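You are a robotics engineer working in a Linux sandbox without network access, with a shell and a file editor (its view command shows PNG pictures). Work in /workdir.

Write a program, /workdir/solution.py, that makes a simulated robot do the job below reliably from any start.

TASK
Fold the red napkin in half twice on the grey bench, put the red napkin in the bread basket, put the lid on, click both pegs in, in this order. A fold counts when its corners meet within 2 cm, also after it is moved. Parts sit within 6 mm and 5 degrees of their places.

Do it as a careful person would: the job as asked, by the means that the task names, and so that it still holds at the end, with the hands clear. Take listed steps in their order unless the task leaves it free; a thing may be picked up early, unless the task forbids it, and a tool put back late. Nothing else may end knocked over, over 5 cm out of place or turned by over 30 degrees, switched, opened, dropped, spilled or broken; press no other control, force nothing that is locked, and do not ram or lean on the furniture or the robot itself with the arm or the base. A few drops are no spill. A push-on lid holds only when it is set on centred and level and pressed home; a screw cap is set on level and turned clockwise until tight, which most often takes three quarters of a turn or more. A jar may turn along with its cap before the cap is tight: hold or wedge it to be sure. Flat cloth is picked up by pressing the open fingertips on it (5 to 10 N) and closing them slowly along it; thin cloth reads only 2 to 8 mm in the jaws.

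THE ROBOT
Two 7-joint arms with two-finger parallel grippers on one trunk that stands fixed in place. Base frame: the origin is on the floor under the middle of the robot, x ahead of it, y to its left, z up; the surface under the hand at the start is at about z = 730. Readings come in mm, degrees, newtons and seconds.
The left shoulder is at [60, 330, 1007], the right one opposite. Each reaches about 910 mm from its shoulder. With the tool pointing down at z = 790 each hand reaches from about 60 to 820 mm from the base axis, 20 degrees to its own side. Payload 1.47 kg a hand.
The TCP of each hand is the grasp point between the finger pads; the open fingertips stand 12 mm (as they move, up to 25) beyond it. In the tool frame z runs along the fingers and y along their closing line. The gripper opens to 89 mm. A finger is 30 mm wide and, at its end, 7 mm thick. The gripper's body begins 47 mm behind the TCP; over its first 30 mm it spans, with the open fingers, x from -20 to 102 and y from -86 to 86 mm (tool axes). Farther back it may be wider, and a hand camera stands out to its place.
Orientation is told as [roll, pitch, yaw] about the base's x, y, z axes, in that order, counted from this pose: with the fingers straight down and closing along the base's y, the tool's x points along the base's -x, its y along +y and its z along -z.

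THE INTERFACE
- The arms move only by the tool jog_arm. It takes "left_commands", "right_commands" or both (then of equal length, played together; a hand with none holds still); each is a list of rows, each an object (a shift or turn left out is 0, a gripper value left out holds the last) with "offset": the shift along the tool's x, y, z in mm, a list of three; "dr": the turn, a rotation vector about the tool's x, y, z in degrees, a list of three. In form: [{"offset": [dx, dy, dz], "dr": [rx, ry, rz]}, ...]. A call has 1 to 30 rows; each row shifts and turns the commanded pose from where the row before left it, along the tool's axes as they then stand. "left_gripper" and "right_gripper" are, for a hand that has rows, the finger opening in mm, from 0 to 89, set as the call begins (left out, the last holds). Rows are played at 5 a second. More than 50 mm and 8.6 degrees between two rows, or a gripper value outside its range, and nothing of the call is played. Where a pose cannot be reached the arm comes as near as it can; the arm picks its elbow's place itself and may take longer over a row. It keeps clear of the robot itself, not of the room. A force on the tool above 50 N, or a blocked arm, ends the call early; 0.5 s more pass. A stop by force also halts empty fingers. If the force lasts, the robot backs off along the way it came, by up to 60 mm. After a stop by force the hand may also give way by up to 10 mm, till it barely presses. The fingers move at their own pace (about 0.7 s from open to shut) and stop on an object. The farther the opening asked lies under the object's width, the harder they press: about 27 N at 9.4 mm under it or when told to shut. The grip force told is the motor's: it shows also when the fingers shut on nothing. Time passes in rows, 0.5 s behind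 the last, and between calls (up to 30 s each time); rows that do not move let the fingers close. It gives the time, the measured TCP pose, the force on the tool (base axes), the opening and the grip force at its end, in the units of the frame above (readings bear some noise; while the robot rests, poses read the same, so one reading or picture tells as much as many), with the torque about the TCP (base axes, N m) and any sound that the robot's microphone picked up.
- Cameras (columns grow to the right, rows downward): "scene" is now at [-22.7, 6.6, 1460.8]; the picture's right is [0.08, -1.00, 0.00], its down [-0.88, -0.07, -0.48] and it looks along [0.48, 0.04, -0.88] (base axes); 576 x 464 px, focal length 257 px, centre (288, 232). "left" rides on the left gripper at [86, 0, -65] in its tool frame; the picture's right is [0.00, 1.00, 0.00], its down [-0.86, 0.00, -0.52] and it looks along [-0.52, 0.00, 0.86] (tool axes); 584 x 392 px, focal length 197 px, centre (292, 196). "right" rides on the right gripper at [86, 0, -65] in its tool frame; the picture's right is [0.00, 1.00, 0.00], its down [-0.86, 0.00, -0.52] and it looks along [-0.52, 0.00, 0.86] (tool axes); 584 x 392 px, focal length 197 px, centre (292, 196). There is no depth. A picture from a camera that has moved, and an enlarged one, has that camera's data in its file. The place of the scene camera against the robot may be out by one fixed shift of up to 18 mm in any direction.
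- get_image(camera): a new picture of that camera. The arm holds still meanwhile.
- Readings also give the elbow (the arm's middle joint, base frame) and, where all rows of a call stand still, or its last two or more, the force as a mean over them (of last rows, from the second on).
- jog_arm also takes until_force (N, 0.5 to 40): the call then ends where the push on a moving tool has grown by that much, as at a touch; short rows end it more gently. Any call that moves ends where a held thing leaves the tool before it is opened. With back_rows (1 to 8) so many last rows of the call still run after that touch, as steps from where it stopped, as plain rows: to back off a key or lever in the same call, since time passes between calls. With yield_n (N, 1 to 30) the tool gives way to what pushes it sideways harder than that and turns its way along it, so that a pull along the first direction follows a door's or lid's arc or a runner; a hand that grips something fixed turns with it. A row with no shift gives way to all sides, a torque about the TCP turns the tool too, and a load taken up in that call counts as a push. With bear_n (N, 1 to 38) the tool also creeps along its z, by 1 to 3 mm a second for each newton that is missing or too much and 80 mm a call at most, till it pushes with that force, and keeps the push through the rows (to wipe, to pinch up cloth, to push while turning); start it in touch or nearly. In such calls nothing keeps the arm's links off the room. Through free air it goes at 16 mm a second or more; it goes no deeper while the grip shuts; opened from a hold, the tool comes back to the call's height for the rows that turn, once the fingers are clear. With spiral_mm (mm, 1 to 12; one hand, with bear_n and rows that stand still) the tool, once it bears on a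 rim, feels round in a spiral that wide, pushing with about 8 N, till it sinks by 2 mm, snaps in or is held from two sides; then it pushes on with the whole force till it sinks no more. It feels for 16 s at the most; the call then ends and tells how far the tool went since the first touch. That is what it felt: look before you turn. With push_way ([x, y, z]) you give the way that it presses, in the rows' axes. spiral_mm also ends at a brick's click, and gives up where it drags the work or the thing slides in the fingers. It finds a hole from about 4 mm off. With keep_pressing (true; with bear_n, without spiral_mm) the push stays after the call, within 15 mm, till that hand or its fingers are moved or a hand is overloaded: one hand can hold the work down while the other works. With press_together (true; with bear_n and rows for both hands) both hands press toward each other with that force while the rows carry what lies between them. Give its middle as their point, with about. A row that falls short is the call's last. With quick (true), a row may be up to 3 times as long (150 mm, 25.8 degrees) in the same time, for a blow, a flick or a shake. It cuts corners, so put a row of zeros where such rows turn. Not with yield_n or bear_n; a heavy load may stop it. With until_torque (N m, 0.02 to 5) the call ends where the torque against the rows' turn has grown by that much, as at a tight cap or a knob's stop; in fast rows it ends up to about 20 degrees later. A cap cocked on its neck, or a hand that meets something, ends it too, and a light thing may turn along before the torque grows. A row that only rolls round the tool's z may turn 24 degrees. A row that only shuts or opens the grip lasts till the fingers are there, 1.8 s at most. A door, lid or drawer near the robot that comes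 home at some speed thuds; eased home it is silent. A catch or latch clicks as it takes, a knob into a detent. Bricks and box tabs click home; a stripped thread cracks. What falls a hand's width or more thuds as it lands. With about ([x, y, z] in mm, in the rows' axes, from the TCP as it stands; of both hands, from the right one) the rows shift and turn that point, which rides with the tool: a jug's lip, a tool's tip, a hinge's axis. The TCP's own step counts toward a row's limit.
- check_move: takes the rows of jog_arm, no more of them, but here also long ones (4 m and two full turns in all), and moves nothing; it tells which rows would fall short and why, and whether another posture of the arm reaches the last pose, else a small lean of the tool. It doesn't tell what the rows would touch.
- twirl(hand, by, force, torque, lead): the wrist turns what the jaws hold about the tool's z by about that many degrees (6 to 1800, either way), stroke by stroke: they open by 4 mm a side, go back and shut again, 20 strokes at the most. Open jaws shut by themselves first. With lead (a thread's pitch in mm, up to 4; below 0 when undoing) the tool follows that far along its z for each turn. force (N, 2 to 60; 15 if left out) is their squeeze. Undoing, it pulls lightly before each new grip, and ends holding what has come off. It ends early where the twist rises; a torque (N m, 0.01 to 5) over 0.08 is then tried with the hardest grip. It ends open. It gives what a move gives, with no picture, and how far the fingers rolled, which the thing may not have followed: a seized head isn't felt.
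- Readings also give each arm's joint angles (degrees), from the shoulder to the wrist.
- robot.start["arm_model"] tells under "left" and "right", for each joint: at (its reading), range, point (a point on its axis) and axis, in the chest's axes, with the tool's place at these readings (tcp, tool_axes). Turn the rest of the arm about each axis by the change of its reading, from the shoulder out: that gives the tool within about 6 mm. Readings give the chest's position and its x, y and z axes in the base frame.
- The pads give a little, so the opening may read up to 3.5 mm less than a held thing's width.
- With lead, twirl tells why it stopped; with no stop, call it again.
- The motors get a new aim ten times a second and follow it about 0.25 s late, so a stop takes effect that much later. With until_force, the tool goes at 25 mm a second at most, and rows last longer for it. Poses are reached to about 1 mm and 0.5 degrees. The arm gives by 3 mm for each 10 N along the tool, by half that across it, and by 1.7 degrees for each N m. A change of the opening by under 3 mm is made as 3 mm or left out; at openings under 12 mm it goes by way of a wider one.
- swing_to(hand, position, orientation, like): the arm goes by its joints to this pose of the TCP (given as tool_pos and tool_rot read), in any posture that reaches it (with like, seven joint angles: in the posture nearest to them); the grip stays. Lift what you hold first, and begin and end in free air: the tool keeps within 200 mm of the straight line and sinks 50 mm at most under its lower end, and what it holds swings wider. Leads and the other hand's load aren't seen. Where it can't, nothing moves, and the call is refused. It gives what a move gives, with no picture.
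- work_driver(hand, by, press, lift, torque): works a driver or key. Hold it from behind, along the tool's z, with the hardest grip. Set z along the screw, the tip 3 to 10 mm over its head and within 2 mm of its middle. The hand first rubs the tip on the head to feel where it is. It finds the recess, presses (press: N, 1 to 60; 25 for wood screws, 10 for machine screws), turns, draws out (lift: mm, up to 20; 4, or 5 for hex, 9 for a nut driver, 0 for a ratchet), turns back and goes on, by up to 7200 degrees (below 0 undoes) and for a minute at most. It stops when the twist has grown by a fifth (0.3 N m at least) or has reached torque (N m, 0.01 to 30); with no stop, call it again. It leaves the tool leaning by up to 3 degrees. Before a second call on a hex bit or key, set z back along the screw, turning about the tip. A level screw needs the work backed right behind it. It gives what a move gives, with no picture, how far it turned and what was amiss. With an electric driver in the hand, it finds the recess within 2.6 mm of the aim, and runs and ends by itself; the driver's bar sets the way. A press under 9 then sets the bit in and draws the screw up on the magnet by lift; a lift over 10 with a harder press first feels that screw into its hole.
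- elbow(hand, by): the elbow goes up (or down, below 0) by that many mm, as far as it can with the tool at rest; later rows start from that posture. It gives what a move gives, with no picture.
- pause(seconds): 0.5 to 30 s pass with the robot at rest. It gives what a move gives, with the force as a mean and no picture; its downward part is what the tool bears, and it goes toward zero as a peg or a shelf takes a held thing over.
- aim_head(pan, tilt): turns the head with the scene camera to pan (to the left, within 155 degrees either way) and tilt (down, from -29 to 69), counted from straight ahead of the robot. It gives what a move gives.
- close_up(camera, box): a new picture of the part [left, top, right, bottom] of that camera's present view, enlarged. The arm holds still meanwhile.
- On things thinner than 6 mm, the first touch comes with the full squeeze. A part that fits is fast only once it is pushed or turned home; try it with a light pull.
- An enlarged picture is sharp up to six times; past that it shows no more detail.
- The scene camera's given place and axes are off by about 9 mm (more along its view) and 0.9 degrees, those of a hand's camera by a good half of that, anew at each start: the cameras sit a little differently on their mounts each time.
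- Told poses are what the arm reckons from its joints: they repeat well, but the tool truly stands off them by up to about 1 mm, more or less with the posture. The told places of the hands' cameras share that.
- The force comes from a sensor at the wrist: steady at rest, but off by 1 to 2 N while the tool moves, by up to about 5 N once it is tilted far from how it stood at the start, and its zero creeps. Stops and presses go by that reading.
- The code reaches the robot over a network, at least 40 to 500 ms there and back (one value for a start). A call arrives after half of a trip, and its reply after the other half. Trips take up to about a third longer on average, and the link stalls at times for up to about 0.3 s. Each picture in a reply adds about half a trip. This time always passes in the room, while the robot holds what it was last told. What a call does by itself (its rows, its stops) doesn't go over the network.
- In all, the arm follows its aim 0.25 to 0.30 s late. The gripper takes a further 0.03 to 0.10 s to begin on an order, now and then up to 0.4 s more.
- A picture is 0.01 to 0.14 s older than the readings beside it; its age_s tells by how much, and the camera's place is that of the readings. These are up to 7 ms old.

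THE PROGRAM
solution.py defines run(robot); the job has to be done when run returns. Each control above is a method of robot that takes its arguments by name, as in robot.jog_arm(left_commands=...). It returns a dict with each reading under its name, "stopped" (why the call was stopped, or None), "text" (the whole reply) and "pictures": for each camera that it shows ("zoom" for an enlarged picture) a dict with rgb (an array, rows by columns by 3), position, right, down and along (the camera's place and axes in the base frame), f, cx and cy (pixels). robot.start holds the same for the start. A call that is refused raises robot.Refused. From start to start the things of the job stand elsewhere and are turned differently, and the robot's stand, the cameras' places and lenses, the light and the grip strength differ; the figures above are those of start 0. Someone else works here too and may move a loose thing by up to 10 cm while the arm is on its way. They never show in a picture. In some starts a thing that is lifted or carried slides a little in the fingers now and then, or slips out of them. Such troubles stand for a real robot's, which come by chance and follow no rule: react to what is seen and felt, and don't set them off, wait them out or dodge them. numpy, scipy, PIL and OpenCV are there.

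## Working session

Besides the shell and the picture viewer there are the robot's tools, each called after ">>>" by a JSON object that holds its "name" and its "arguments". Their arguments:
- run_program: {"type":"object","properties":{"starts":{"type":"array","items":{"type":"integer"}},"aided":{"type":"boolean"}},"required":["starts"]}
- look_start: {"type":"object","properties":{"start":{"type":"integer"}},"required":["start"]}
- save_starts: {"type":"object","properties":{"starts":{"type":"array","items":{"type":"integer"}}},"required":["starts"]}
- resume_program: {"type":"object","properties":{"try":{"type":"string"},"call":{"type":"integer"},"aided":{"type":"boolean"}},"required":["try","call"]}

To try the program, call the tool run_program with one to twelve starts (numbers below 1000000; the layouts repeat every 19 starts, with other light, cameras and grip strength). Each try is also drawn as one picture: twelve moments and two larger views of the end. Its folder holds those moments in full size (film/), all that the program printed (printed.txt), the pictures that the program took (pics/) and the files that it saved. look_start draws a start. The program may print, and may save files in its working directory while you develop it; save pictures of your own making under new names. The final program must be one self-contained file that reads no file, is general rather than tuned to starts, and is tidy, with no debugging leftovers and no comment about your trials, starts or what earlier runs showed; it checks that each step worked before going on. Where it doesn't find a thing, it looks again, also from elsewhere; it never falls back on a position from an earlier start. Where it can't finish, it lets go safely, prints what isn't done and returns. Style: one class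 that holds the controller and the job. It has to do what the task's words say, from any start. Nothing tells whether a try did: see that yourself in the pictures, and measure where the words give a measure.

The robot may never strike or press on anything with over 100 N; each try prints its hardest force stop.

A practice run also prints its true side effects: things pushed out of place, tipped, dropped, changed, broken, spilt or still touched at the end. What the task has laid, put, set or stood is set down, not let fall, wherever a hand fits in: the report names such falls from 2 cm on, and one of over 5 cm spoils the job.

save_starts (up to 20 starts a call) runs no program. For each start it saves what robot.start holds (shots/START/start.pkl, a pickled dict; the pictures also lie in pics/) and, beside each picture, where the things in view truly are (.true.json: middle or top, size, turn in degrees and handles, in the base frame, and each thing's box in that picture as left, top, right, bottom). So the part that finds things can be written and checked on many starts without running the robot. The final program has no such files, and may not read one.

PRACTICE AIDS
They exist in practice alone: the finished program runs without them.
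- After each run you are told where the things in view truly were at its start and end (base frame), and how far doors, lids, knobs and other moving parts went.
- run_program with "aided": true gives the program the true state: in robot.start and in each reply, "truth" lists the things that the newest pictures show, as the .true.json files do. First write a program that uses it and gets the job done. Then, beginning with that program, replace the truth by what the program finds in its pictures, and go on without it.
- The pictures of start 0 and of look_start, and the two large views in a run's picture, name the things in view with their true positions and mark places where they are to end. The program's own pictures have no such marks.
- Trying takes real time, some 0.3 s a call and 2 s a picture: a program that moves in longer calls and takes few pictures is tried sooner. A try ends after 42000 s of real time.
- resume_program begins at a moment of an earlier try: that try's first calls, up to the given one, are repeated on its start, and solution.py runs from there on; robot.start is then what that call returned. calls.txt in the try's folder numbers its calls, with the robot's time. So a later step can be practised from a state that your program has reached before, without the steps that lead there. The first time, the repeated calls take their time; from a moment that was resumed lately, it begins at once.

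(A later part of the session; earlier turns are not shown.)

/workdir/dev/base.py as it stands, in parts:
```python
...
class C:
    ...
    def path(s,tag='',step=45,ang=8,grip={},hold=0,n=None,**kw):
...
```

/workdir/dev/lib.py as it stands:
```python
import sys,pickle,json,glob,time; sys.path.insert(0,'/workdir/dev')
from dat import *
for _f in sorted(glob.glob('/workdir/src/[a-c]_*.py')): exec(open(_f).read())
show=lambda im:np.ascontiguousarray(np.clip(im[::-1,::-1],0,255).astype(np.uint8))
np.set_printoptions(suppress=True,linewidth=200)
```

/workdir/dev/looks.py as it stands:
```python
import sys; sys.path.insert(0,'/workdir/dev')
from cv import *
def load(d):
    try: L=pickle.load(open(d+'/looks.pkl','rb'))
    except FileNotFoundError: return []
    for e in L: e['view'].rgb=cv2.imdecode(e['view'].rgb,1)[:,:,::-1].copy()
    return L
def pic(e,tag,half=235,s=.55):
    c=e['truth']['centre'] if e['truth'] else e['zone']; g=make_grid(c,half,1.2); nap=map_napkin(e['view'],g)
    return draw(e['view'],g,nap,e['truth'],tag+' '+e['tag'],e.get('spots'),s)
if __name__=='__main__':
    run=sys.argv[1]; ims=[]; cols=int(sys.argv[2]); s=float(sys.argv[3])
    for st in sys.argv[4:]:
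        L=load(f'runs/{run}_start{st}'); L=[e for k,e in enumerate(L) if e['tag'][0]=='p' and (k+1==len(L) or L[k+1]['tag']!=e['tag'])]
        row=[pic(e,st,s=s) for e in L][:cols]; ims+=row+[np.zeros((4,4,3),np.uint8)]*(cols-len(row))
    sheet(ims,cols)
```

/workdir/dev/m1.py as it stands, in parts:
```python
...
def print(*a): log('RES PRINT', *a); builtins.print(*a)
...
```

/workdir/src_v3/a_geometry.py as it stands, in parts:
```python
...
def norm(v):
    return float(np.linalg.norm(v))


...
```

```bash
cd /workdir; cat src/b_things.py dev/debug.py dev/m1.py dev/x1.py dev/ed.py
```

```text
# ---------------------------------------------------------------- finding the rigid things

def colours(image, seen):
    """Masks of the job's materials on a map, judged against the grey of the bench."""
    smooth = cv2.GaussianBlur(image, (0, 0), .8)
    pixels = smooth[seen] if seen.any() else smooth.reshape(-1, 3)
    grey = pixels[(np.ptp(pixels, axis=1) < .25 * pixels.max(1)) & (pixels.max(1) > 35)]
    tint = np.median(grey / grey.mean(1, keepdims=True), 0) if len(grey) > 200 else np.ones(3)
    r, g, b = np.moveaxis(smooth / tint, -1, 0)
    strength, hue = (r - b) / (r + g + b + 15), (g - b) / np.maximum(r - b, 1)
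    return SimpleNamespace(
        strength=strength, hue=hue, red=r, redness=(r - g) / (r + g + 10),
        napkin=seen & (strength > .09) & (hue < .16),
        peg=seen & (strength > .2) & (hue > .17) & (hue < .33),
        wood=seen & (strength > .09) & (hue > .29) & (hue < .49),
        straw=seen & (strength > .055) & (hue >= .49))


def find_wall(views):
    """The x at which the bench ends at the brighter wall."""
    grid = make_grid((880, 0), (240, 560), 2.)
    rises = []
    for view in views:
        image, seen = top_view(view, grid)
        light = np.log(image.mean(2) + 10)
        light[~seen] = np.nan
        rise = light[3:] - light[:-3]
        rises.append(np.where(np.isfinite(rise).sum(1) > 60, np.nanmedian(np.c_[rise, np.zeros(len(rise))], 1), 0))
    rise = np.mean(rises, 0)
    if rise.max() < .08:
        return None
    first = int(np.argmax(rise > min(.6 * rise.max(), .15)))
    return float(grid.origin[0] + grid.step * (first + rise[first:first + 4].argmax() + 1.5))


def find_weave(view, grid):
    """Middle and turn (by quarters) of the big woven squares that a picture shows."""
    image, seen = top_view(view, grid, 35.)
    straw = ndimage.gaussian_filter(colours(image, seen).straw.astype(float), 5 / grid.step) > .3
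    found = []
    for blob in blobs(morph(ndimage.binary_fill_holes(straw), cv2.MORPH_OPEN, 30 / grid.step)):
        if blob.sum() * grid.step ** 2 > 170 ** 2:
            middle, sides, turn = cv2.minAreaRect(grid.xy[blob].astype(np.float32))
            found.append(SimpleNamespace(centre=at(middle), yaw=turn, whole=min(sides) > 225))
    return found


def find_holes(view, near, height, radius, reach):
    """Round holes in wood within reach of a point, at a known height, as (score, point), best first."""
    grid = make_grid(near, reach, .7)
    image, seen = top_view(view, grid, height)
    look = colours(image, seen)
    wood = morph(look.wood, cv2.MORPH_OPEN, 2).astype(np.float32)
    span = np.arange(-int((radius + 6) / grid.step), int((radius + 6) / grid.step) + 1) * grid.step
    distance = np.hypot(*np.meshgrid(span, span))

    def ring(values, inner, outer):
        weight = np.clip(np.minimum(distance - inner, outer - distance) / grid.step + .5, 0, 1)
        return cv2.filter2D(values.astype(np.float32), -1, (weight / weight.sum()).astype(np.float32))

    red = np.log(look.red + 8)
    step = ring(red, radius, radius + 1.8) - ring(red, radius - 1.8, radius)
    score = ndimage.gaussian_filter(step, .7) * (ring(wood, radius + 1.5, radius + 5) > .55)
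    peaks = np.argwhere((score == ndimage.maximum_filter(score, 21)) & (score > .1))
    found = []
    for i, j in peaks:
        patch = np.maximum(score[max(i - 2, 0):i + 3, max(j - 2, 0):j + 3] - .75 * score[i, j], 0)
        middle = vec(max(i - 2, 0), max(j - 2, 0)) + ndimage.center_of_mass(patch)
        found.append((float(score[i, j]), at(grid.origin + middle * grid.step, height)))
    return sorted(found, key=lambda hole: -hole[0])


def find_hole_pair(view, near, height, radius):
    """Middle and turn of the two peg holes of the lid or the basket."""
    holes = find_holes(view, near, height, radius, HOLE_OUT + 60)[:8]
    pairs = [(min(s, t), p, q) for k, (s, p) in enumerate(holes) for t, q in holes[:k]
             if abs(norm(p - q) - 2 * HOLE_OUT) < 4.5 and norm((p + q)[:2] / 2 - near[:2]) < 70]
    if not pairs:
        return None
    _, p, q = max(pairs, key=lambda pair: pair[0])
    return SimpleNamespace(centre=at((p + q) / 2), yaw=bearing(p - q), holes=[p, q])


def find_knob(view, near, reach):
    """The middle of the lid's knob, if it shows within reach of a point."""
    grid = make_grid(near, reach + 110, 1.5)
    look = colours(*top_view(view, grid, KNOB_MIDDLE))
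    weave = ndimage.gaussian_filter(look.straw.astype(float), 5 / grid.step) > .3
    inner = ndimage.distance_transform_edt(ndimage.binary_fill_holes(weave)) * grid.step > 60
    knobs = blobs(morph(look.wood & inner & (np.linalg.norm(grid.xy - near[:2], axis=-1) < reach), cv2.MORPH_OPEN, 7 / grid.step))
    return at(grid.xy[knobs[0]].mean(0), KNOB_MIDDLE) if knobs else None


def find_racks(view, grid, weaves):
    """Middle and turn of whatever, beside the lid and the basket, looks like the pale wooden peg rack."""
    look = colours(*top_view(view, grid, RACK_TOP))
    straw = ndimage.binary_fill_holes(look.straw & (look.strength > .08))
    for weave in weaves:
        straw &= weave_distance(grid.xy, weave) > 3
    racks = []
    for blob in blobs(morph(straw, cv2.MORPH_OPEN, 8 / grid.step)):
        middle, (length, width), turn = cv2.minAreaRect(grid.xy[blob].astype(np.float32))
        if 75 < max(length, width) < 125 and 20 < min(length, width) < 55:
            racks.append(SimpleNamespace(centre=at(middle), yaw=turn + 90 * (width > length)))
    return racks


def find_napkin(view, grid):
    """Points of the napkin, wherever it lies."""
    red = morph(colours(*top_view(view, grid, 10.)).napkin, cv2.MORPH_CLOSE, 6 / grid.step)
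    parts = blobs(morph(red, cv2.MORPH_OPEN, 5 / grid.step))
    return grid.xy[parts[0]][::5] if parts else np.zeros((0, 2))


def find_pegs(view, grid):
    """The lying pegs on a map: middle, way from head to pin, and whether all of the peg shows."""
    look = colours(*top_view(view, grid, PEG_RADIUS))
    rim = (look.strength > .13) & (look.hue > .15) & (look.hue < .36)
    pegs = []
    for head in blobs(morph(look.peg, cv2.MORPH_OPEN, 4 / grid.step)):
        if not 130 < head.sum() * grid.step ** 2 < 1300:
            continue
        middle = grid.xy[head].mean(0)
        labels, _ = ndimage.label(head | (rim & (np.linalg.norm(grid.xy - middle, axis=-1) < 40)))
        points = grid.xy[labels == labels[head][0]]
        way = np.linalg.eigh(np.cov(points.T))[1][:, 1]
        along = (points - points.mean(0)) @ way
        way, along = (way, along) if np.mean(along ** 3) > 0 else (-way, -along)
        low, high = np.percentile(along, [.5, 99.8])
        whole = abs(high - low - PEG_LENGTH) < 7
        centre = points.mean(0) + way * (low + high) / 2 if whole else middle
        pegs.append(SimpleNamespace(centre=at(centre, PEG_RADIUS), way=vec(*way, 0), whole=whole))
    return pegs


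import os, builtins, time, pickle, traceback, glob
_log = open('log.txt', 'a', buffering=1)
np.set_printoptions(suppress=True, linewidth=200, precision=1)
def log(*a): builtins.print(*a, file=_log)
class Proxy:
    def __init__(s, robot): s.r = robot; s.start = robot.start; s.Refused = robot.Refused; s.n = 0; s.t = 0; s.truth = robot.start.get('truth'); s.job = None
    def __getattr__(s, name):
        f = getattr(s.r, name)
        def call(**kw):
            import sys
            fr = sys._getframe(1); names = []
            while fr and len(names) < 7:
                if fr.f_code.co_name not in ('jog', 'move', 'go', 'run', 'attempt', '_pic', '_ch', '_pi', '_vn', '_hg', '_wk', 'work', 'both', 'main', '<module>', '<dictcomp>', '<listcomp>', '<lambda>') and fr.f_code.co_filename.endswith('solution.py'): names.append(fr.f_code.co_name)
                fr = fr.f_back
            t = time.time(); o = f(**kw); s.n += 1; s.t = o.get('time_s', s.t)
            if o.get('truth'): s.truth = o['truth']
            txt = f"#{s.n} {s.t:.1f} r{time.time()-t:.1f} {'/'.join(names[::-1][-4:])} {name[:4]} " + ' '.join(f'{k}={v if not isinstance(v, list) or "commands" not in k else len(v)}'.replace('_commands', '').replace('_gripper', 'G') for k, v in kw.items())
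            for h in HANDS:
                if h + '_commands' in kw or kw.get('hand') == h:
                    R = Rotation.from_euler('xyz', o[h + '_tool_rot'], degrees=True).as_matrix() @ TOOL_DOWN; y, l = yaw_and_lean(R)
                    txt += f"\n      {h[0]} {np.array(o[h+'_tool_pos'])+TIP*R[:,2]} y{y:.0f} l{l[:2].round()} F{o[h+'_ft_force']}{o[h+'_torque'] if 'bear_n' in kw else ''} o{o[h+'_opening']}/{o[h+'_finger_force']:.0f} J{np.round(o[h+'_joint angles']).astype(int).tolist()}"
            if name not in ('close_up', 'get_image'):
                for l in o['text'].split('\n'):
                    if l and not l.startswith(('time_s', 'left_', 'right_', 'chest', 'head', 'left joints allow', 'right joints allow')): txt += '\n      > ' + l[:260]
            else:
                s.last = o
            log(txt)
            return o
        return call
def mark(job, tag):
    d = {k: v for k, v in vars(job).items() if k not in ('robot', 'state', '_view')}
    pickle.dump(d, open(f'state_{tag}.pkl', 'wb')); log('MARK', tag, 'call', job.robot.n, 't', job.robot.t)
def restore(job, path):
    vars(job).update(pickle.load(open(path, 'rb')))
    if 'left_tool_pos' not in job.state: job.state.update(job.robot.pause(seconds=.5))
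def start_no(): return int(os.getcwd().split('start')[-1].split('_')[0])
def truth(job, name):
    return [t for t in job.robot.truth or [] if t['name'] == name and 'centre' in t]
def run(robot):
    job = Job(Proxy(robot))
    try: main(job)
    except Exception as e:
        log(traceback.format_exc()); builtins.print('ERR', str(e)[:80])

_looks = []
def keep(job, tag, view=None, **more):
    """save the newest picture with truth"""
    view = view or job._view; t = [t for t in job.robot.truth or [] if t['name'] == 'red napkin']; t = t[0] if t else None
    v = SimpleNamespace(**vars(view)); v.rgb = cv2.imencode('.png', view.rgb[:, :, ::-1])[1]
    _looks.append(dict(tag=tag, view=v, truth=t, call=job.robot.n, t=job.robot.t, zone=job.zone, **more)); pickle.dump(_looks, open('looks.pkl', 'wb'))
    if t:
        Q = np.array(t['own_corners']); d = lambda a, b: int(norm(Q[a] - Q[b]))
        log('RES', tag, 'call', job.robot.n, 't', round(job.robot.t), 'sides', d(0, 1), d(1, 2), d(2, 3), d(3, 0), 'diag', d(0, 2), d(1, 3), 'open', t['lies_open'], 'top', t['top_z'] - 730)
    else: log('RES', tag, 'call', job.robot.n, 't', round(job.robot.t))
_picture = Job.picture
def _pic(job, *a, **k):
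    job._view = _picture(job, *a, **k); return job._view
Job.picture = _pic
_choose = Job.choose_holds
def _ch(job, *a):
    g, way = _choose(job, *a); poses = g.poses; log('RES holds', g.askew, way, [(p.tip[:2].round(), round(p.yaw), p.lean[:2].round()) for p in poses.values()])
    if _looks: _looks[-1]['spots'] = list(poses.values()); pickle.dump(_looks, open('looks.pkl', 'wb'))
    return g, way
Job.choose_holds = _ch

def own(job):
    job.robot.get_image(camera='scene'); t = truth(job, 'red napkin')
    return np.array(t[0]['own_corners']) if t else None
def where(job, tag):
    Q = own(job)
    if Q is not None:
        t = truth(job, 'red napkin')[0]
        log('RES', tag, (Q - [0, 0, 730]).astype(int).tolist(), 'max', int(spatial.distance.pdist(Q).max()), 'open', t['lies_open'], 'top', t['top_z'] - 730, 'op', job.opening('left'), job.opening('right'))
    return Q

_pinch = Job.pinch
def _pi(job, poses, *a):
    try: _pinch(job, poses, *a)
    finally:
        log('RES op', [job.opening(h) for h in poses])
        if getattr(job, 'verbose', 0): where(job, 'pinched'); tips(job, 'pinched', list(poses))
Job.pinch = _pi

_tips = []
def tips(job, tag, hands=('right',)):
    for h in hands:
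        L = job.lens[h]; (u, v), f = L.centre, L.f
        rgb = job.robot.close_up(camera=h, box=[int(u - .5 * f), int(v - .1 * f), int(u + .5 * f), int(v + .57 * f)])['pictures']['zoom']['rgb']
        im = np.ascontiguousarray(np.asarray(rgb)[:, :, ::-1]); cv2.putText(im, f'{tag} {h[0]} {job.opening(h)}', (4, 22), 0, .8, (0, 255, 255), 2)
        _tips.append(im); cv2.imwrite('tip_%02d.png' % len(_tips), im)
T0 = time.time()
def print(*a): log('RES PRINT', *a); builtins.print(*a)
class Enough(Exception): pass
def pairs(job):
    t = truth(job, 'red napkin')
    if not t: return None
    return spatial.distance.squareform(spatial.distance.pdist(np.array(t[0]['own_corners'])))
def neat(job, kind, nap):
    hand = hand_for(nap.centre); whole = job._view
    if kind == 'stowed':
        job.locate('right', job.basket); hand = 'right'; whole = job.look('right', at(job.basket.centre, 8), 170, 400)
    near = job.picture(hand, nap.centre, 195 if kind == 'half' else 135)
    keep(job, kind, near, basket=job.basket); mark(job, kind + str(job.robot.n)); D = pairs(job)
    if D is None: log('RES NO TRUTH'); return True
    e = np.sort(D, 1)[:, 1].max() if kind == 'half' else D.max()
    log('RES ===', kind, int(e))
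    return e < {'half': 16, 'quarter': 26, 'stowed': 20}[kind]
Job.neat = neat
_view_napkin = Job.view_napkin
def _vn(job):
    if time.time() - T0 > LIMIT * 60 and job.folds == 0: raise Enough()
    nap = _view_napkin(job); keep(job, 'p%d' % job.passes + 's' * (not job.fresh) if not job.folds else 'f%d' % job.folds); return nap
Job.view_napkin = _vn
_hanging = Job.hanging
def _hg(job): where(job, 'hanging'); _hanging(job)
Job.hanging = _hg
_work = Job.work
def _wk(job, *a):
    ok = _work(job, *a); mark(job, 'part%d' % job.robot.n); log('RES part', ok, 'min', round((time.time() - T0) / 60)); return ok
Job.work = _wk
LIMIT = 45
def main(job): job.run()
def run_no(): return int(os.path.basename(os.getcwd()).split('_')[0])
def stack(job, tag, out):
    Q = own(job)
    if Q is None: log('RES', tag, 'no truth'); return
    Q = Q[job.order]; m = Q.mean(0); d = Q - m
    log('RES', tag.ljust(7), int(spatial.distance.pdist(Q).max()), 'mean', int((m - job.basket.centre) @ out), int(m[2] - 730), ' '.join('(%d,%d,%d)' % (q @ out, q @ across(out), q[2]) for q in d), 'op', job.opening('right'))
def put(job, napkin, path, depth=27, op=89, force=8, pitch=0):
    self = job
    centre, way, sizes = bounding_box(napkin, 0)
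    out = -unit(way + across(way))
    place = centre - (sizes[0] / 2 - 4) * way - (sizes[1] / 2 - 4) * across(way) - depth * out
    basket, options = self.basket.centre, []
    for entry in (heading(self.basket.yaw + turn) for turn in (45, 135, 225, 315)):
        toward = bearing(basket - 215 * entry - place)
        bends = wrap(toward - bearing(out)), wrap(bearing(entry) - toward)
        for flip in (0, 180):
            pick = self.cloth_pose('right', place, bearing(out) + flip)
            aim = lambda along, height, entry=entry, yaw=pick.yaw + sum(bends): self.aim('right', at(basket + along * entry, height), yaw, 89)
            cost = abs(bends[0]) + abs(bends[1]) + 400 * (abs(aim(0, 0).yaw - pick.yaw - sum(bends)) > 1)
            cost += self.strain('right', shifted(pick, UP * 3), 89) + sum(self.strain('right', aim(*step), 30, [self.basket]) for step in ((-215, 105), (105, 25)))
            options.append((cost, pick, aim, entry, bends))
    _, pick, aim, entry, bends = min(options, key=lambda option: option[0])
    log('RES bends', bends); stack(job, 'before', out)
    self.make_room('right', place)
    self.pinch({'right': pick}, op, force); stack(job, 'pinched', out)
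    for leg in path:
        self.go({'right': [shifted(pick, UP * s[1] + s[2] * out) if s[0] == 'p' else aim(*s) for s in leg]}, step=22.); stack(job, str(leg[-1]), entry)
    self.let_go('right', 50, 90.); stack(job, 'left', entry)
    job._view = job.look('right', at(job.basket.centre, 8), 170, 400); keep(job, 'stowed', basket=job.basket); mark(job, 'stowed')
STATES = {24: ('quarter82', [0, 3, 2, 1]), 20: ('quarter124', [0, 3, 2, 1]), 23: ('quarter161', [1, 0, 3, 2])}
def main(job):
    name, job.order = STATES[start_no()]; restore(job, '../089_start%d/state_%s.pkl' % (start_no(), name))
    nap = job.view_napkin(); job.locate('right', job.basket)
    put(job, nap, *VARIANT)

def nudge(job, inside, force, gain=1., layer=3):
    Q = own(job)[job.order]; out = -unit(at(Q.mean(0)) - job.basket.centre)
    want = at(Q[:3].mean(0)) - at(Q[layer]); place = at(Q[layer] + inside * out, 8)
    pose = min((job.cloth_pose('right', place, bearing(out) + t) for t in (90, 270)), key=lambda p: wrist_yaw('right', place, p.yaw)[1])
    job.press({'right': pose}, 0, force); log('RES pressed', job.pose('right').tip[2] - 730, job.force('right'), 'want', want @ out, want @ across(out)); stack(job, 'pressed', out)
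    job.move({'right': shifted(job.pose('right'), gain * want)}, step=4., bear_n=force); stack(job, 'slid', out)
    job.go({'right': shifted(job.pose('right'), UP * 40)}); stack(job, 'off', out)
def nudges(job):
    nudge(job, 30, 3); job._view = job.look('right', at(job.basket.centre, 8), 170, 400); keep(job, 'stowed', basket=job.basket)
    nudge(job, 30, 2, 2); job._view = job.look('right', at(job.basket.centre, 8), 170, 400); keep(job, 'stowed', basket=job.basket)
def scoop(self, hand, pose, inward, op, force, gain):
    self.press({hand: pose}, op, force); log('RES press', self.pose(hand).tip[2] - 730, self.force(hand))
    for width in list(np.arange(op - 12, 13, -12)) + [0]:
        self.move({hand: shifted(self.pose(hand), inward * gain * (self.opening(hand) - max(width, 4)) / 2)}, grip=width, bear_n=force, settle=1)
    self.hold([hand], 1, grip=0, bear_n=force); log('RES moved', (self.pose(hand).tip - pose.tip) @ inward, self.pose(hand).tip[2] - 730)
    self.taken[hand] = pose
    self.move({hand: shifted(self.pose(hand), UP * 12)}); tips(self, 'scoop')
def put2(job, napkin, path, op=50, outside=8, force=8, lat=0, gain=1., edge=0):
    self = job
    centre, way, sizes = bounding_box(napkin, 0); out = -across(way) if edge else -way; r = sizes[edge] / 2 + outside - op / 2
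    place = centre + r * out - lat * across(out); basket = self.basket.centre
    entry = min((heading(self.basket.yaw + t) for t in (0, 90, 180, 270)), key=lambda e: norm(basket - 280 * e - self.zone))
    turn = wrap(bearing(entry) - bearing(out), 360)
    yaw = min((bearing(out) + 90, bearing(out) - 90), key=lambda y: max(wrist_yaw('right', place, y)[1], wrist_yaw('right', basket, y + turn)[1]) + 400 * (abs(wrist_yaw('right', basket, y + turn)[0] - wrist_yaw('right', place, y)[0] - turn) > 1))
    pick = self.cloth_pose('right', place, yaw)
    aim = lambda along, height, lean=0: make_pose(at(basket + along * entry - lat * across(entry), height), pick.yaw + turn, lean * entry)
    log('RES turn', turn, pick.yaw); stack(job, 'before', out)
    self.make_room('right', place)
    (scoop(self, 'right', pick, -out, op, force, gain) if gain else (self.pinch({'right': pick}, op, force), tips(self, 'scoop'))); stack(job, 'pinched', out); r -= gain * op / 2
    goal = basket - 200 * entry - r * entry
    self.go({'right': [make_pose(at(centre + s * (goal - centre) + r * heading(bearing(out) + s * turn), 20), pick.yaw + s * turn) for s in np.linspace(0, 1, 7)]}, step=22.); stack(job, 'turned', entry)
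    for leg in path:
        self.go({'right': [aim(*s) for s in leg]}, step=22.); stack(job, str(leg[-1]), entry)
    self.let_go('right', 40, 90.); stack(job, 'left', entry)
    job._view = job.look('right', at(job.basket.centre, 8), 170, 400); keep(job, 'stowed', basket=job.basket); mark(job, 'stowed')
def main(job):
    name, job.order = STATES[start_no()]; restore(job, '../089_start%d/state_%s.pkl' % (start_no(), name))
    nap = job.view_napkin(); job.locate('right', job.basket)
    VARIANT[0](job, nap, *VARIANT[1:])
def sub(path, old, new, count=1):
    s = open(path).read(); assert s.count(old) >= 1, (path, old[:60]); open(path, 'w').write(s.replace(old, new, count))
def cut(path, start, end, new):
    s = open(path).read(); i = s.index(start); j = s.index(end, i) if end else len(s); open(path, 'w').write(s[:i] + new + s[j:])
G, H, B, C, D, E, F, J = ['/workdir/src/' + n + '.py' for n in 'a_geometry a_hand b_things c_cloth d_control e_rigid f_cloth g_job'.split()]
```

```bash
cd /workdir; cat dev/layers.py; python3 dev/layers.py 089 | cut -c1-220; ls runs/089_start24; cat runs/089_start24/printed.txt | head
```

```text
# layers.py RUN : corners by layer (bottom .. top) through the folds
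import sys; sys.path.insert(0,'/workdir/dev')
from looks import *
for d in sorted(glob.glob(f'runs/{sys.argv[1]}_*')):
    st=d.split('start')[-1]
    try: L=pickle.load(open(d+'/looks.pkl','rb'))
    except: continue
    order=None
    for k,e in enumerate(L):
        if not e['truth']: continue
        Q=np.array(e['truth']['own_corners']); c=np.array(e['truth']['centre'])
        if e['tag'][0]=='p':
            if k+1<len(L) and L[k+1]['tag']=='f1' and e['truth']['lies_open']>.9:
                a=heading(e.get('ahead',0)); key=lambda i,j:int(np.argmax((Q-c)@(i*a+j*across(a)))); order=[key(1,1),key(-1,1),key(-1,-1),key(1,-1)]
                print(st,'order',order,'flat z',(Q[order,2]-730).astype(int).tolist())
        elif e['tag'] in ('half','quarter','stowed') and order:
            w=heading(60 if e['tag']=='half' else 0 if e['tag']=='quarter' else bearing(Q.mean(0)-c)-45)
            D=spatial.distance.squareform(spatial.distance.pdist(Q)); err=np.sort(D,1)[:,1].max() if e['tag']=='half' else D.max()
            print('    ',e['tag'].ljust(7),int(err),' '.join('(%d,%d,%d)'%((q-c)@w,(q-c)@across(w),q[2]-730) for q in Q[order]))
20 order [0, 3, 2, 1] flat z [1, 1, 1, 9]
     half    6 (84,174,1) (81,169,1) (76,-168,3) (80,-167,5)
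     quarter 13 (74,85,1) (81,79,1) (77,80,5) (72,86,8)
     stowed  20 (79,90,5) (81,77,5) (76,75,10) (74,71,12)
21 order [1, 0, 3, 2] flat z [16, 1, 14, 1]
     half    17 (71,163,17) (74,170,1) (79,-169,1) (80,-173,2)
21 order [1, 2, 3, 0] flat z [1, 6, 1, 8]
     half    8 (76,169,1) (75,171,1) (78,-171,4) (81,-169,11)
     quarter 76 (47,101,1) (67,93,1) (104,50,8) (100,61,8)
22 order [1, 0, 3, 2] flat z [15, 1, 7, 1]
     half    19 (74,159,14) (77,173,1) (80,-167,1) (80,-173,1)
22 order [1, 0, 3, 2] flat z [16, 1, 10, 1]
     half    18 (75,161,15) (77,173,1) (80,-170,1) (81,-173,1)
22 order [1, 0, 3, 2] flat z [16, 1, 10, 1]
     half    19 (74,160,15) (76,174,1) (82,-172,1) (81,-172,1)
23 order [1, 0, 3, 2] flat z [4, 1, 1, 8]
     half    7 (81,167,3) (79,174,1) (72,-170,3) (78,-173,7)
     quarter 32 (51,70,0) (80,85,1) (80,83,3) (77,88,8)
24 order [0, 3, 2, 1] flat z [1, 2, 1, 3]
     half    6 (80,173,4) (75,170,3) (77,-172,1) (79,-166,5)
     quarter 11 (73,84,1) (80,80,1) (78,83,2) (72,86,7)
     stowed  20 (75,89,5) (82,70,5) (81,77,9) (72,74,10)
24 order [3, 2, 1, 0] flat z [6, 1, -1, 2]
     half    6 (79,166,9) (76,171,5) (79,-172,6) (82,-172,7)
     quarter 13 (67,86,1) (77,83,1) (79,85,6) (74,91,7)
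     stowed  10 (81,85,7) (82,81,7) (83,77,11) (75,78,13)
25 order [0, 3, 2, 1] flat z [2, 6, 1, 19]
     half    22 (79,171,8) (74,167,7) (79,-175,2) (72,-163,20)
25 order [0, 1, 2, 3] flat z [9, 1, 9, 11]
     half    24 (73,176,8) (75,168,1) (71,-178,1) (80,-157,11)
26 order [1, 0, 3, 2] flat z [1, 1, 1, 1]
     half    7 (81,171,1) (75,176,1) (80,-170,1) (81,-173,1)
     quarter 17 (65,90,1) (79,86,1) (80,82,2) (80,83,3)
     stowed  15 (75,88,9) (83,80,8) (82,74,8) (77,77,8)
27 order [0, 3, 2, 1] flat z [10, 3, 1, 1]
     half    12 (79,170,4) (76,158,1) (79,-174,1) (78,-164,2)
     half    46 (91,-8,1) (70,-19,0) (87,-46,20) (52,-72,3)
28 order [0, 3, 2, 1] flat z [1, 2, 1, 1]
     half    17 (82,178,1) (81,166,1) (69,-179,1) (79,-166,2)
28 order [3, 0, 1, 2] flat z [7, 4, 6, 1]
     half    13 (81,162,7) (72,170,1) (80,-169,1) (81,-171,1)
     quarter 28 (54,73,1) (78,79,1) (81,81,1) (78,84,1)
29 order [0, 3, 2, 1] flat z [1, 1, 1, 1]
     half    7 (79,176,2) (77,169,1) (79,-171,1) (81,-166,1)
     quarter 12 (73,86,1) (81,81,1) (77,85,3) (71,88,3)
     stowed  10 (77,83,5) (83,75,5) (80,80,7) (77,79,8)
30 order [1, 0, 3, 2] flat z [10, 1, 9, 1]
     half    9 (75,168,11) (72,174,5) (79,-167,1) (81,-172,1)
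     quarter 13 (67,86,1) (79,80,1) (78,84,1) (72,90,1)
     stowed  13 (81,76,5) (82,75,6) (80,80,6) (71,83,6)
calls.txt
film
film.png
log.txt
looks.pkl
pics
printed.txt
solution.py
state_half188.pkl
state_half65.pkl
state_part226.pkl
state_part284.pkl
state_part311.pkl
state_part357.pkl
state_quarter205.pkl
state_quarter82.pkl
state_stowed101.pkl
state_stowed226.pkl
Trying again: the napkin was not caught
Trying again: the lid slipped out
The job is done.
```

```bash
cd /workdir; cat dev/x2.py; cat dev/t14.py dev/mock.py; cat dev/tags.py dev/zoomc.py
```

```text
def corner(job, k, tag):
    Q = own(job); c = Q.mean(0); o = Q[(k + 2) % 4]; log('RES', tag, 'z', (Q[:, 2] - 730).tolist(), 'diag', int(norm((Q[k] - o)[:2])), Q[k, :2]); return Q
def shot(job, hand, p, tag):
    job._view = job.look(hand, at(p), 70, 220, pitch=0.); keep(job, tag)
def main(job):
    restore(job, '../089_start25/state_half%s.pkl' % HALF); job.folds = 0; job.taken = {}
    k = 1; Q = corner(job, k, 'start'); out = unit(at(Q[k]) - at(Q[(k + 2) % 4])); tip = at(Q[(k + 2) % 4]) + 481 * out
    hand = hand_for(tip); job.make_room(hand, tip); shot(job, hand, tip - 20 * out, 'a')
    P = lambda d, h=0: min((job.cloth_pose(hand, at(tip - d * out, h), bearing(out) + t) for t in (90, 270)), key=lambda p: wrist_yaw(hand, tip, p.yaw)[1])
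    for force, rows in ((12, 5), (30, 30)):
        job.travel({hand: P(45, 20)}, grip=0); job.go({hand: [P(45, 5), P(20, 5)]}, step=8.); corner(job, k, 'ploughed')
        job.move({hand: P(20, 0)}, step=3., until_force=4); job.hold([hand], rows, bear_n=force); corner(job, k, 'pressed %s' % job.force(hand))
        job.go({hand: P(20, 40)}, settle=4); corner(job, k, 'after press')
    shot(job, hand, tip - 20 * out, 'b')
    job.travel({hand: P(45, 20)}, grip=0); job.go({hand: [P(45, 5), P(4, 5)]}, step=8.)
    job.go({hand: P(24, 5)}, grip=32, settle=3); job.move({hand: P(24, 0)}, step=3., until_force=4); job.hold([hand], 3, bear_n=6); corner(job, k, 'astride')
    job.hold([hand], 1, grip=0, bear_n=6); corner(job, k, 'pinched %s' % job.opening(hand)); tips(job, 'p', [hand])
    job.hold([hand], 1, grip=40); job.go({hand: P(24, 40)}, settle=4); corner(job, k, 'after pinch'); shot(job, hand, tip - 20 * out, 'c')
def main(job):
    restore(job, '../089_start25/state_half%s.pkl' % HALF); job.folds = 0; job.taken = {}
    k = 1; Q = corner(job, k, 'start'); out = unit(at(Q[k]) - at(Q[(k + 2) % 4])); hand = hand_for(Q[k]); job.make_room(hand, Q[k])
    P = lambda d, h=0: min((job.cloth_pose(hand, at(tip - d * out, h), bearing(out) + t) for t in (90, 270)), key=lambda p: wrist_yaw(hand, tip, p.yaw)[1])
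    def stretch():
        job.travel({hand: P(30, 30)}, grip=0); job.move({hand: P(30, 0)}, step=5., until_force=3); job.move({hand: shifted(job.pose(hand), 30 * out)}, step=8., bear_n=3)
        job.go({hand: shifted(job.pose(hand), UP * 40)}, settle=4); return corner(job, k, 'stretched')
    for d, op, wait in ((26, 40, 2), (26, 40, 25), (36, 44, 25)):
        tip = at(Q[k]) + 7 * out
        job.travel({hand: P(d, 30)}, grip=op); job.move({hand: P(d, 0)}, step=5., until_force=4); job.hold([hand], 3, bear_n=8); corner(job, k, 'astride')
        job.hold([hand], 1, grip=0, bear_n=8); corner(job, k, 'pinched %s' % job.opening(hand)); tips(job, 'p', [hand])
        job.go({hand: P(d, 6)}); job.robot.pause(seconds=wait)
        job.hold([hand], 1, grip=op); job.go({hand: P(d, 50)}, settle=4); Q = corner(job, k, 'after pinch'); tip = at(Q[k]) + 7 * out
        Q = stretch(); shot(job, hand, tip, 'c')
import sys; sys.path.insert(0,'/workdir/dev')
import os
from mock import *
for d in sorted(glob.glob('runs/058_*'))+sorted(glob.glob('runs/049_start3[2-7]')):
    st=d.split('start')[-1]; f=sorted(glob.glob(d+'/state_n*.pkl'),key=os.path.getmtime)[-1]
    job=mock(f); job.taken={}; z=job.zone
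    job.fold_once({h:make_hold(z+vec(0,SIDE[h]*170,0),vec(0,-SIDE[h],0)) for h in HANDS}); g=job.heap[0]; print(st,'zone',z[:2],'b',job.basket.centre[:2].round(),round(job.basket.yaw),'f1',g-z[:2],job.robot.report()); job.rest(*HANDS)
    job.robot.report(); job.fold_again(square(at(g),60,177,349)); g=job.heap[0]; print('   f2',g-z[:2],job.robot.report()); job.rest(*HANDS)
    job.robot.report(); job.robot.but=[job.basket]; job.put_napkin(square(at(g),0,177,177)); r=job.robot.report(); job.rest(*HANDS)
    if r: print('   put',r)
import sys; sys.path.insert(0,'/workdir/dev')
from off import *
class Mock:
    Refused=ValueError
    def __init__(s,job):
        s.job=job; s.p={h:job.rest_pose(h) for h in HANDS}; s.o={h:50. for h in HANDS}; s.worst={}; s.rows=0
    def state(s,stopped=None):
        d=dict(stopped=stopped,text='')
        for h,p in s.p.items():
            d[h+'_tool_pos']=p.tip-TIP*p.axes[:,2]; d[h+'_tool_rot']=Rotation.from_matrix(p.axes@TOOL_DOWN.T).as_euler('xyz',degrees=True)
            d[h+'_joint angles']=[0]*6+[SIDE[h]*(p.yaw-bearing(outward(h,p.tip))-180)]; d[h+'_opening']=max(s.o[h],2.5); d[h+'_finger_force']=20; d[h+'_ft_force']=[0,0,8]
        return d
    def note(s,k,v,p):
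        if v>s.worst.get(k,(-1e9,))[0]: s.worst[k]=(round(float(v)),p.tip.round().tolist(),round(p.yaw),p.lean[:2].round().tolist())
    def jog_arm(s,**kw):
        for h in HANDS:
            s.o[h]=kw.get(h+'_gripper',s.o[h])
        n=max(len(kw.get(h+'_commands',[])) for h in HANDS); s.rows+=n
        for i in range(n):
            for h in HANDS:
                if h+'_commands' not in kw: continue
                r=kw[h+'_commands'][i]; p=s.p[h]; dr=r.get('dr',[0,0,0])
                assert norm(r['offset'])<=50 and (norm(dr)<=8.6),(r,)
                tcp=p.tip-TIP*p.axes[:,2]+p.axes@r['offset']; A=p.axes@spin(dr); y,l=yaw_and_lean(A)
                p=s.p[h]=make_pose(tcp+TIP*A[:,2],p.yaw+wrap(y-p.yaw),l)
                s.note('over',overreach(h,p),p); s.note('cramp',cramp(h,p),p); s.note('wall',s.job.wall_overlap(p,s.o[h]),p); s.note('roll',abs(p.yaw-bearing(outward(h,p.tip))-180),p)
                P=hull(p,s.o[h]); low=P[P[:,2]<BENCH_Z+56]
                if len(low): s.note('hit',-s.job.clearance(low,s.job.pegs+getattr(s,'but',[])).min(),p)
            s.note('hands',-spatial.distance.cdist(*(hull(s.p[h],s.o[h]) for h in HANDS)).min(),s.p['left'])
        return s.state()
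    def report(s):
        lim=dict(over=2,cramp=15,wall=3,roll=165,hit=-6,hands=-15)
        out={k:v for k,v in s.worst.items() if v[0]>lim[k]}; s.worst={}; return out
def mock(path):
    job=fake(path); job.robot=Mock(job); job.state=job.robot.state(); return job
def square(centre,yaw,a,b):
    w=heading(yaw); P=[centre+i*a/2*w+j*b/2*across(w) for i,j in((1,1),(-1,1),(-1,-1),(1,-1))]
    return SimpleNamespace(outline=np.vstack([np.linspace(P[k],P[(k+1)%4],100) for k in range(4)])[:,:2],centre=centre)
# tags.py RUN COLS SCALE HALF tag,tag starts...
import sys; sys.path.insert(0,'/workdir/dev')
from looks import *
run=sys.argv[1]; cols=int(sys.argv[2]); s=float(sys.argv[3]); half=float(sys.argv[4]); tags=sys.argv[5].split(','); ims=[]
for d in sorted(glob.glob(f'runs/{run}_*')):
    st=d.split('start')[-1]
    if sys.argv[6:] and st not in sys.argv[6:]: continue
    for e in load(d):
        if e['tag'] in tags: ims.append(pic(e,st,half,s))
sheet(ims,cols)
# zoomc.py RUN HALF SCALE COLS start:index:corner ...
import sys; sys.path.insert(0,'/workdir/dev')
from looks import *
run=sys.argv[1]; half=float(sys.argv[2]); s=float(sys.argv[3]); ims=[]
for a in sys.argv[5:]:
    st,tag,n,c=a.split(':'); e=[e for e in load(f'runs/{run}_start{st}') if e['tag']==tag][int(n)]
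    g=make_grid(np.array(e['truth']['own_corners'][int(c)]),half,.3); ims.append(draw(e['view'],g,None,e['truth'],a,None,s))
sheet(ims,int(sys.argv[4]))
```

```bash
cd /workdir; cat dev/looks.py dev/off.py; python3 dev/tags.py 089 4 1.0 125 quarter,stowed
```

```text
import sys; sys.path.insert(0,'/workdir/dev')
from cv import *
def load(d):
    try: L=pickle.load(open(d+'/looks.pkl','rb'))
    except FileNotFoundError: return []
    for e in L: e['view'].rgb=cv2.imdecode(e['view'].rgb,1)[:,:,::-1].copy()
    return L
def pic(e,tag,half=235,s=.55):
    c=e['truth']['centre'] if e['truth'] else e['zone']; g=make_grid(c,half,1.2); nap=map_napkin(e['view'],g)
    return draw(e['view'],g,nap,e['truth'],tag+' '+e['tag'],e.get('spots'),s)
if __name__=='__main__':
    run=sys.argv[1]; ims=[]; cols=int(sys.argv[2]); s=float(sys.argv[3])
    for st in sys.argv[4:]:
        L=load(f'runs/{run}_start{st}'); L=[e for k,e in enumerate(L) if e['tag'][0]=='p' and (k+1==len(L) or L[k+1]['tag']!=e['tag'])]
        row=[pic(e,st,s=s) for e in L][:cols]; ims+=row+[np.zeros((4,4,3),np.uint8)]*(cols-len(row))
    sheet(ims,cols)
from lib import *
for _f in [1]: exec(''.join(open(f).read() for f in sorted(glob.glob('/workdir/src/[d-y]_*.py'))))
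def fake(path):
    job=Job(SimpleNamespace(start={})); vars(job).update(pickle.load(open(path,'rb'))); return job
```

View /workdir/view/m.png

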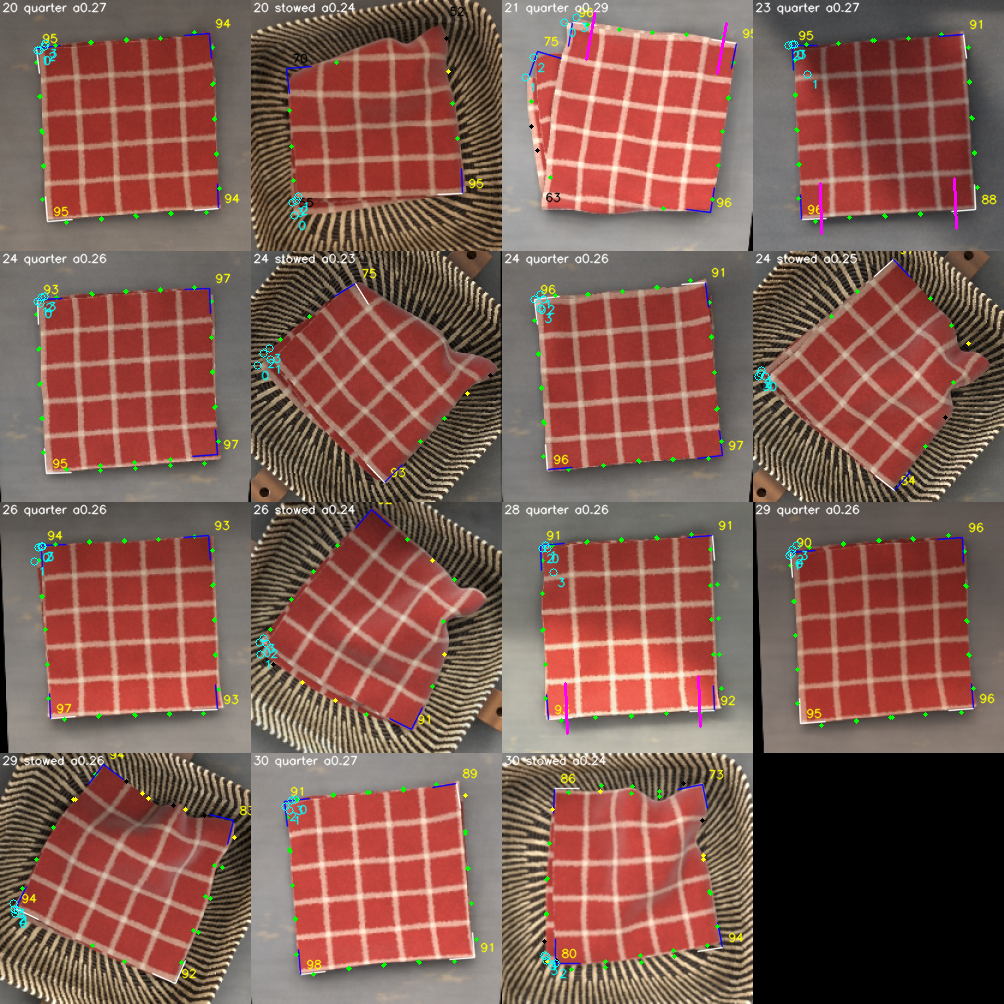

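```bash
cd /workdir; cat > dev/curls.py <<'EOF'
import sys; sys.path.insert(0,'/workdir/dev')
from looks import *
for run in sys.argv[1:]:
  for d in sorted(glob.glob(f'runs/{run}_*')):
    st=d.split('start')[-1]
    try: L=pickle.load(open(d+'/looks.pkl','rb'))
    except: continue
    row=[]
    for e in L:
        if not e['truth'] or e['tag'] in('f1','f2','f3'): continue
        Q=np.array(e['truth']['own_corners']); 
        held=[k for k in range(4) if any(norm((p.tip-Q[k])[:2])<40 for p in e.get('spots',[]))]
        up=int(np.sign(np.cross(Q[2]-Q[0],Q[3]-Q[1])[2]))
        row.append('%s[%.2f%s d%d z%d,%d%s]'%(e['tag'],e['truth']['lies_open'],'+-'[up<0],norm(Q[1]-Q[3]),Q[1,2]-730,Q[3,2]-730,' h'+''.join(map(str,held)) if 'spots' in e else ''))
    print(run,st,' '.join(row))
EOF
python3 dev/curls.py 089
```

```text
089 20 p0s[0.26- d196 z1,1] p0s[0.26- d196 z1,1] p0s[0.26- d196 z1,1 h3] p1[0.69- d350 z3,18] p1s[0.74- d356 z4,17 h23] p2[0.88- d432 z6,11] p2s[0.89- d433 z5,11 h01] p3[0.97- d477 z9,1] half[0.52- d336 z5,1] quarter[0.26+ d13 z8,1] stowed[0.22+ d11 z12,5] p0s[0.16- d112 z1,1 h3] p1s[0.16+ d89 z1,1 h3] p2[0.29- d215 z5,1 h12]
089 21 p0s[0.32- d216 z1,1] p0s[0.32- d216 z1,1] p0s[0.32- d216 z1,1] p0s[0.32- d216 z1,1 h3] p1[0.77- d367 z1,1] p1s[0.81- d366 z1,1 h03] p2[0.98- d463 z16,14] half[0.51+ d334 z17,1 h0123] p1[0.50- d313 z23,9 h] p2[0.52+ d323 z13,7 h] p3[0.52+ d309 z13,9 h] p4[0.51+ d307 z13,7 h13] p5[0.57+ d299 z24,1 h23] p6[0.98+ d473 z1,1] half[0.51+ d341 z1,4] quarter[0.29- d76 z1,8 h03] p1[0.48- d324 z2,13 h12]
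089 22 p0s[0.20- d114 z0,1] p0s[0.20- d114 z0,1] p0s[0.20- d114 z0,1 h0] p1[0.44- d142 z1,14 h03] p2[0.85- d429 z11,14] p2s[0.97- d456 z11,13 h12] p3[0.97- d459 z16,6] p3s[0.98- d461 z15,7] half[0.51+ d327 z14,1 h0123] p1[0.98- d465 z17,10] p1s[1.00- d471 z16,10] half[0.51+ d332 z15,1 h0123] p1[0.97- d465 z17,10] p1s[1.00- d471 z16,10] half[0.51+ d333 z15,1 h] p1[0.51+ d328 z15,1 h0123] p2[0.52- d311 z16,1 h01]
089 23 p0s[0.30- d209 z1,1] p0s[0.30- d209 z1,1] p0s[0.30- d209 z1,1] p0s[0.30- d209 z1,1] p0s[0.30- d209 z1,1 h2] p1[0.27+ d133 z1,1 h23] p2[0.75- d421 z10,1] p2s[0.88- d459 z9,1 h12] p3[0.96- d468 z6,1] p3s[0.99- d475 z4,1] half[0.50- d338 z3,3] quarter[0.26- d31 z0,3 h] p1[0.28- d101 z0,10 h] p2[0.27- d109 z1,7 h] p3[0.29- d124 z1,8 h0123] p4s[0.25- d118 z1,14 h12]
089 24 p0s[0.32- d229 z1,1] p0s[0.32- d229 z1,1 h23] p1[0.97- d446 z4,1] p1s[0.98- d474 z3,2] half[0.51- d337 z5,3] quarter[0.27- d11 z7,1] stowed[0.21+ d12 z10,5] p0s[0.36- d313 z1,3 h23] p1s[0.38- d319 z2,19 h2] p2[0.79- d275 z2,1] p2s[0.89- d339 z3,1 h12] p3[0.98- d476 z-1,6] half[0.51- d339 z6,9] quarter[0.27- d13 z6,1] stowed[0.23+ d8 z11,7]
089 25 p0s[0.27- d189 z0,1] p0s[0.27- d189 z0,1 h3] p1[0.48- d340 z1,1 h023] p2[0.96- d464 z19,8] p2s[0.98- d467 z19,6] half[0.51+ d331 z20,7 h] p1[0.49+ d325 z20,7 h] p2[0.39+ d146 z19,3 h0123] p3[0.36+ d143 z5,1 h2] p4[0.41+ d87 z6,1 h2] p5[0.54+ d165 z1,1] p5[0.54+ d165 z1,1] p5[0.54+ d165 z1,1] p5[0.54+ d165 z1,1 h12] p6[0.96+ d457 z1,11] p6s[0.98+ d466 z1,11] half[0.51+ d326 z1,11 h0123] p1[0.97+ d460 z1,8]
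089 26 p0s[0.31- d232 z1,1 h3] p1[0.75- d396 z3,4] p1s[0.82- d418 z3,1 h12] p2[0.99- d478 z1,1] p2s[0.99- d482 z1,1] half[0.52- d342 z1,1] quarter[0.26+ d17 z1,2] stowed[0.23+ d15 z9,8]
089 27 p0s[0.30- d191 z1,1] p0s[0.30- d191 z1,1] p0s[0.30- d191 z1,1 h23] p1[0.70- d407 z1,7] p1s[0.78- d431 z1,6 h01] p2[0.96- d466 z1,3] p2s[0.99- d472 z1,3] half[0.51- d323 z2,1] half[0.20+ d56 z3,0 h] p1[0.24+ d68 z20,1]
089 28 p0s[0.28- d221 z1,1] p0s[0.28- d221 z1,1] p0s[0.28- d221 z1,1 h3] p1[0.89- d449 z2,2] p1s[0.98- d469 z1,2] half[0.51- d332 z2,1 h] p1[0.51+ d334 z2,10 h12] p2s[0.37+ d275 z5,32 h] p3[0.38- d288 z3,3] p3[0.38- d288 z3,3 h0123] p4[0.41- d297 z1,15 h12] p5[0.43- d298 z4,9 h] p6[0.50+ d284 z2,2 h12] p7[0.96+ d465 z6,9] p7s[0.97+ d475 z6,7] half[0.51+ d332 z1,7] quarter[0.26+ d28 z1,1 h]
089 29 p0s[0.28- d191 z1,1] p0s[0.28- d191 z1,1] p0s[0.28- d191 z1,1 h3] p1[0.97- d471 z1,1] p1s[0.98- d476 z1,1] half[0.51- d336 z1,1] quarter[0.26- d12 z3,1] stowed[0.24+ d7 z8,5]
089 30 p0s[0.22- d142 z1,1] p0s[0.22- d142 z1,1 h0] p1[0.43- d153 z1,4 h3] p2[0.97- d466 z7,17] p2s[0.97- d467 z8,11 h12] p3[0.99- d467 z8,9] p3s[0.99- d470 z10,9] half[0.51- d335 z11,1] quarter[0.27- d11 z1,1] stowed[0.23- d4 z5,6]
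089 31 p0s[0.25- d164 z1,1] p0s[0.25- d164 z1,1] p0s[0.25- d164 z1,1 h123] p1[0.47+ d262 z1,29 h] p2[0.67+ d354 z1,38] p2s[0.71+ d378 z1,14 h12] p3[0.95+ d428 z6,1] p3s[0.97+ d425 z1,1 h12] p4[0.97+ d425 z1,1] p4s[1.00+ d426 z1,1 h12] p5[0.97+ d426 z1,1] p5s[1.00+ d427 z1,1 h12] p6[0.97+ d427 z2,1] p6s[1.00+ d427 z1,1 h01] p7[0.99+ d422 z1,1] p7s[1.00+ d430 z1,2 h01] p8[0.98+ d427 z1,1] p8s[0.98+ d427 z1,2 h01] p9[0.98+ d428 z1,1] p9s[1.00+ d428 z1,2 h01] p10[0.99+ d427 z1,1] p10s[1.00+ d427 z1,2 h01] p11[0.97+ d418 z1,1]
```

```bash
cd /workdir; cat res.sh; for s in 26 27 29 30 24; do echo == $s; cat runs/089_start$s/printed.txt; done; grep -n "RES" runs/089_start27/log.txt | cut -c1-200 | tail -22
```

```text
#!/bin/bash
# res.sh RUN : one line a start
for d in runs/$1*; do echo -n "${d##*start}: "; grep "RES\|Error" $d/log.txt | grep -v "holds\|RES op\|cleared\|zone\|log(\|hanging\|RES half\|RES quarter\|RES stowed\|RES f[123]" | sed 's/RES //; s/call [0-9]* t [0-9]* sides.*open//; s/ top \([0-9]*\).0//; s/stopped in //; s/PRINT Trying again: /!/; s/=== //; s/call [0-9]* t [0-9]*//' | cut -c1-50 | tr -s ' ' | uniq | tr '\n' '|'; echo; done
== 26
Trying again: the knob was missed
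Trying again: a hand does not get to its place
The job is done.
== 27
Trying again: the peg was missed
Trying again: the napkin slipped out
Trying again: the napkin is not seen
Trying again: the napkin is not seen
Trying again: the napkin is not seen
Trying again: the napkin is not seen
Trying again: the napkin is not seen
Trying again: the napkin is not seen
Trying again: the napkin is not seen
Trying again: the napkin is not seen
Trying again: the napkin is not seen
Trying again: the napkin is not seen
Trying again: the napkin is not seen
Trying again: the napkin is not seen
Trying again: the napkin is not seen
Trying again: the napkin is not seen
Trying again: the napkin is not seen
Trying again: the napkin is not seen
ERR 
== 29
Trying again: the peg does not click in
Trying again: the peg does not click in
Trying again: the peg does not click in
Trying again: the peg does not click in
Trying again: the peg does not click in
Trying again: the peg does not click in
Trying again: the peg does not click in
Trying again: the peg does not click in
Not done: click the second peg in
== 30
Trying again: the knob was missed
Trying again: the lid does not sink onto the basket
Trying again: the peg slipped out
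Trying again: the peg slipped out
Trying again: the peg slipped out
The job is done.
== 24
Trying again: the napkin was not caught
Trying again: the lid slipped out
The job is done.
314:RES === half 46
315:RES holds {'left': 0, 'right': 0} -1 [(array([583., -84.]), 259, array([ -2., -10.])), (array([ 636., -216.]), 145, array([-9.,  6.]))]
331:RES op [3.1, 1.9]
352:RES p1 call 143 t 315 sides 50 42 29 46 diag 40 68 open 0.24 top 47.0
365:RES op [2.4]
377:RES PRINT Trying again: the napkin is not seen
406:RES PRINT Trying again: the napkin is not seen
435:RES PRINT Trying again: the napkin is not seen
464:RES PRINT Trying again: the napkin is not seen
493:RES PRINT Trying again: the napkin is not seen
526:RES PRINT Trying again: the napkin is not seen
555:RES PRINT Trying again: the napkin is not seen
584:RES PRINT Trying again: the napkin is not seen
613:RES PRINT Trying again: the napkin is not seen
646:RES PRINT Trying again: the napkin is not seen
679:RES PRINT Trying again: the napkin is not seen
708:RES PRINT Trying again: the napkin is not seen
737:RES PRINT Trying again: the napkin is not seen
766:RES PRINT Trying again: the napkin is not seen
795:RES PRINT Trying again: the napkin is not seen
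828:RES PRINT Trying again: the napkin is not seen
863:    ok = _work(job, *a); mark(job, 'part%d' % job.robot.n); log('RES part', ok, 'min', round((time.time() - T0) / 60)); return ok
```

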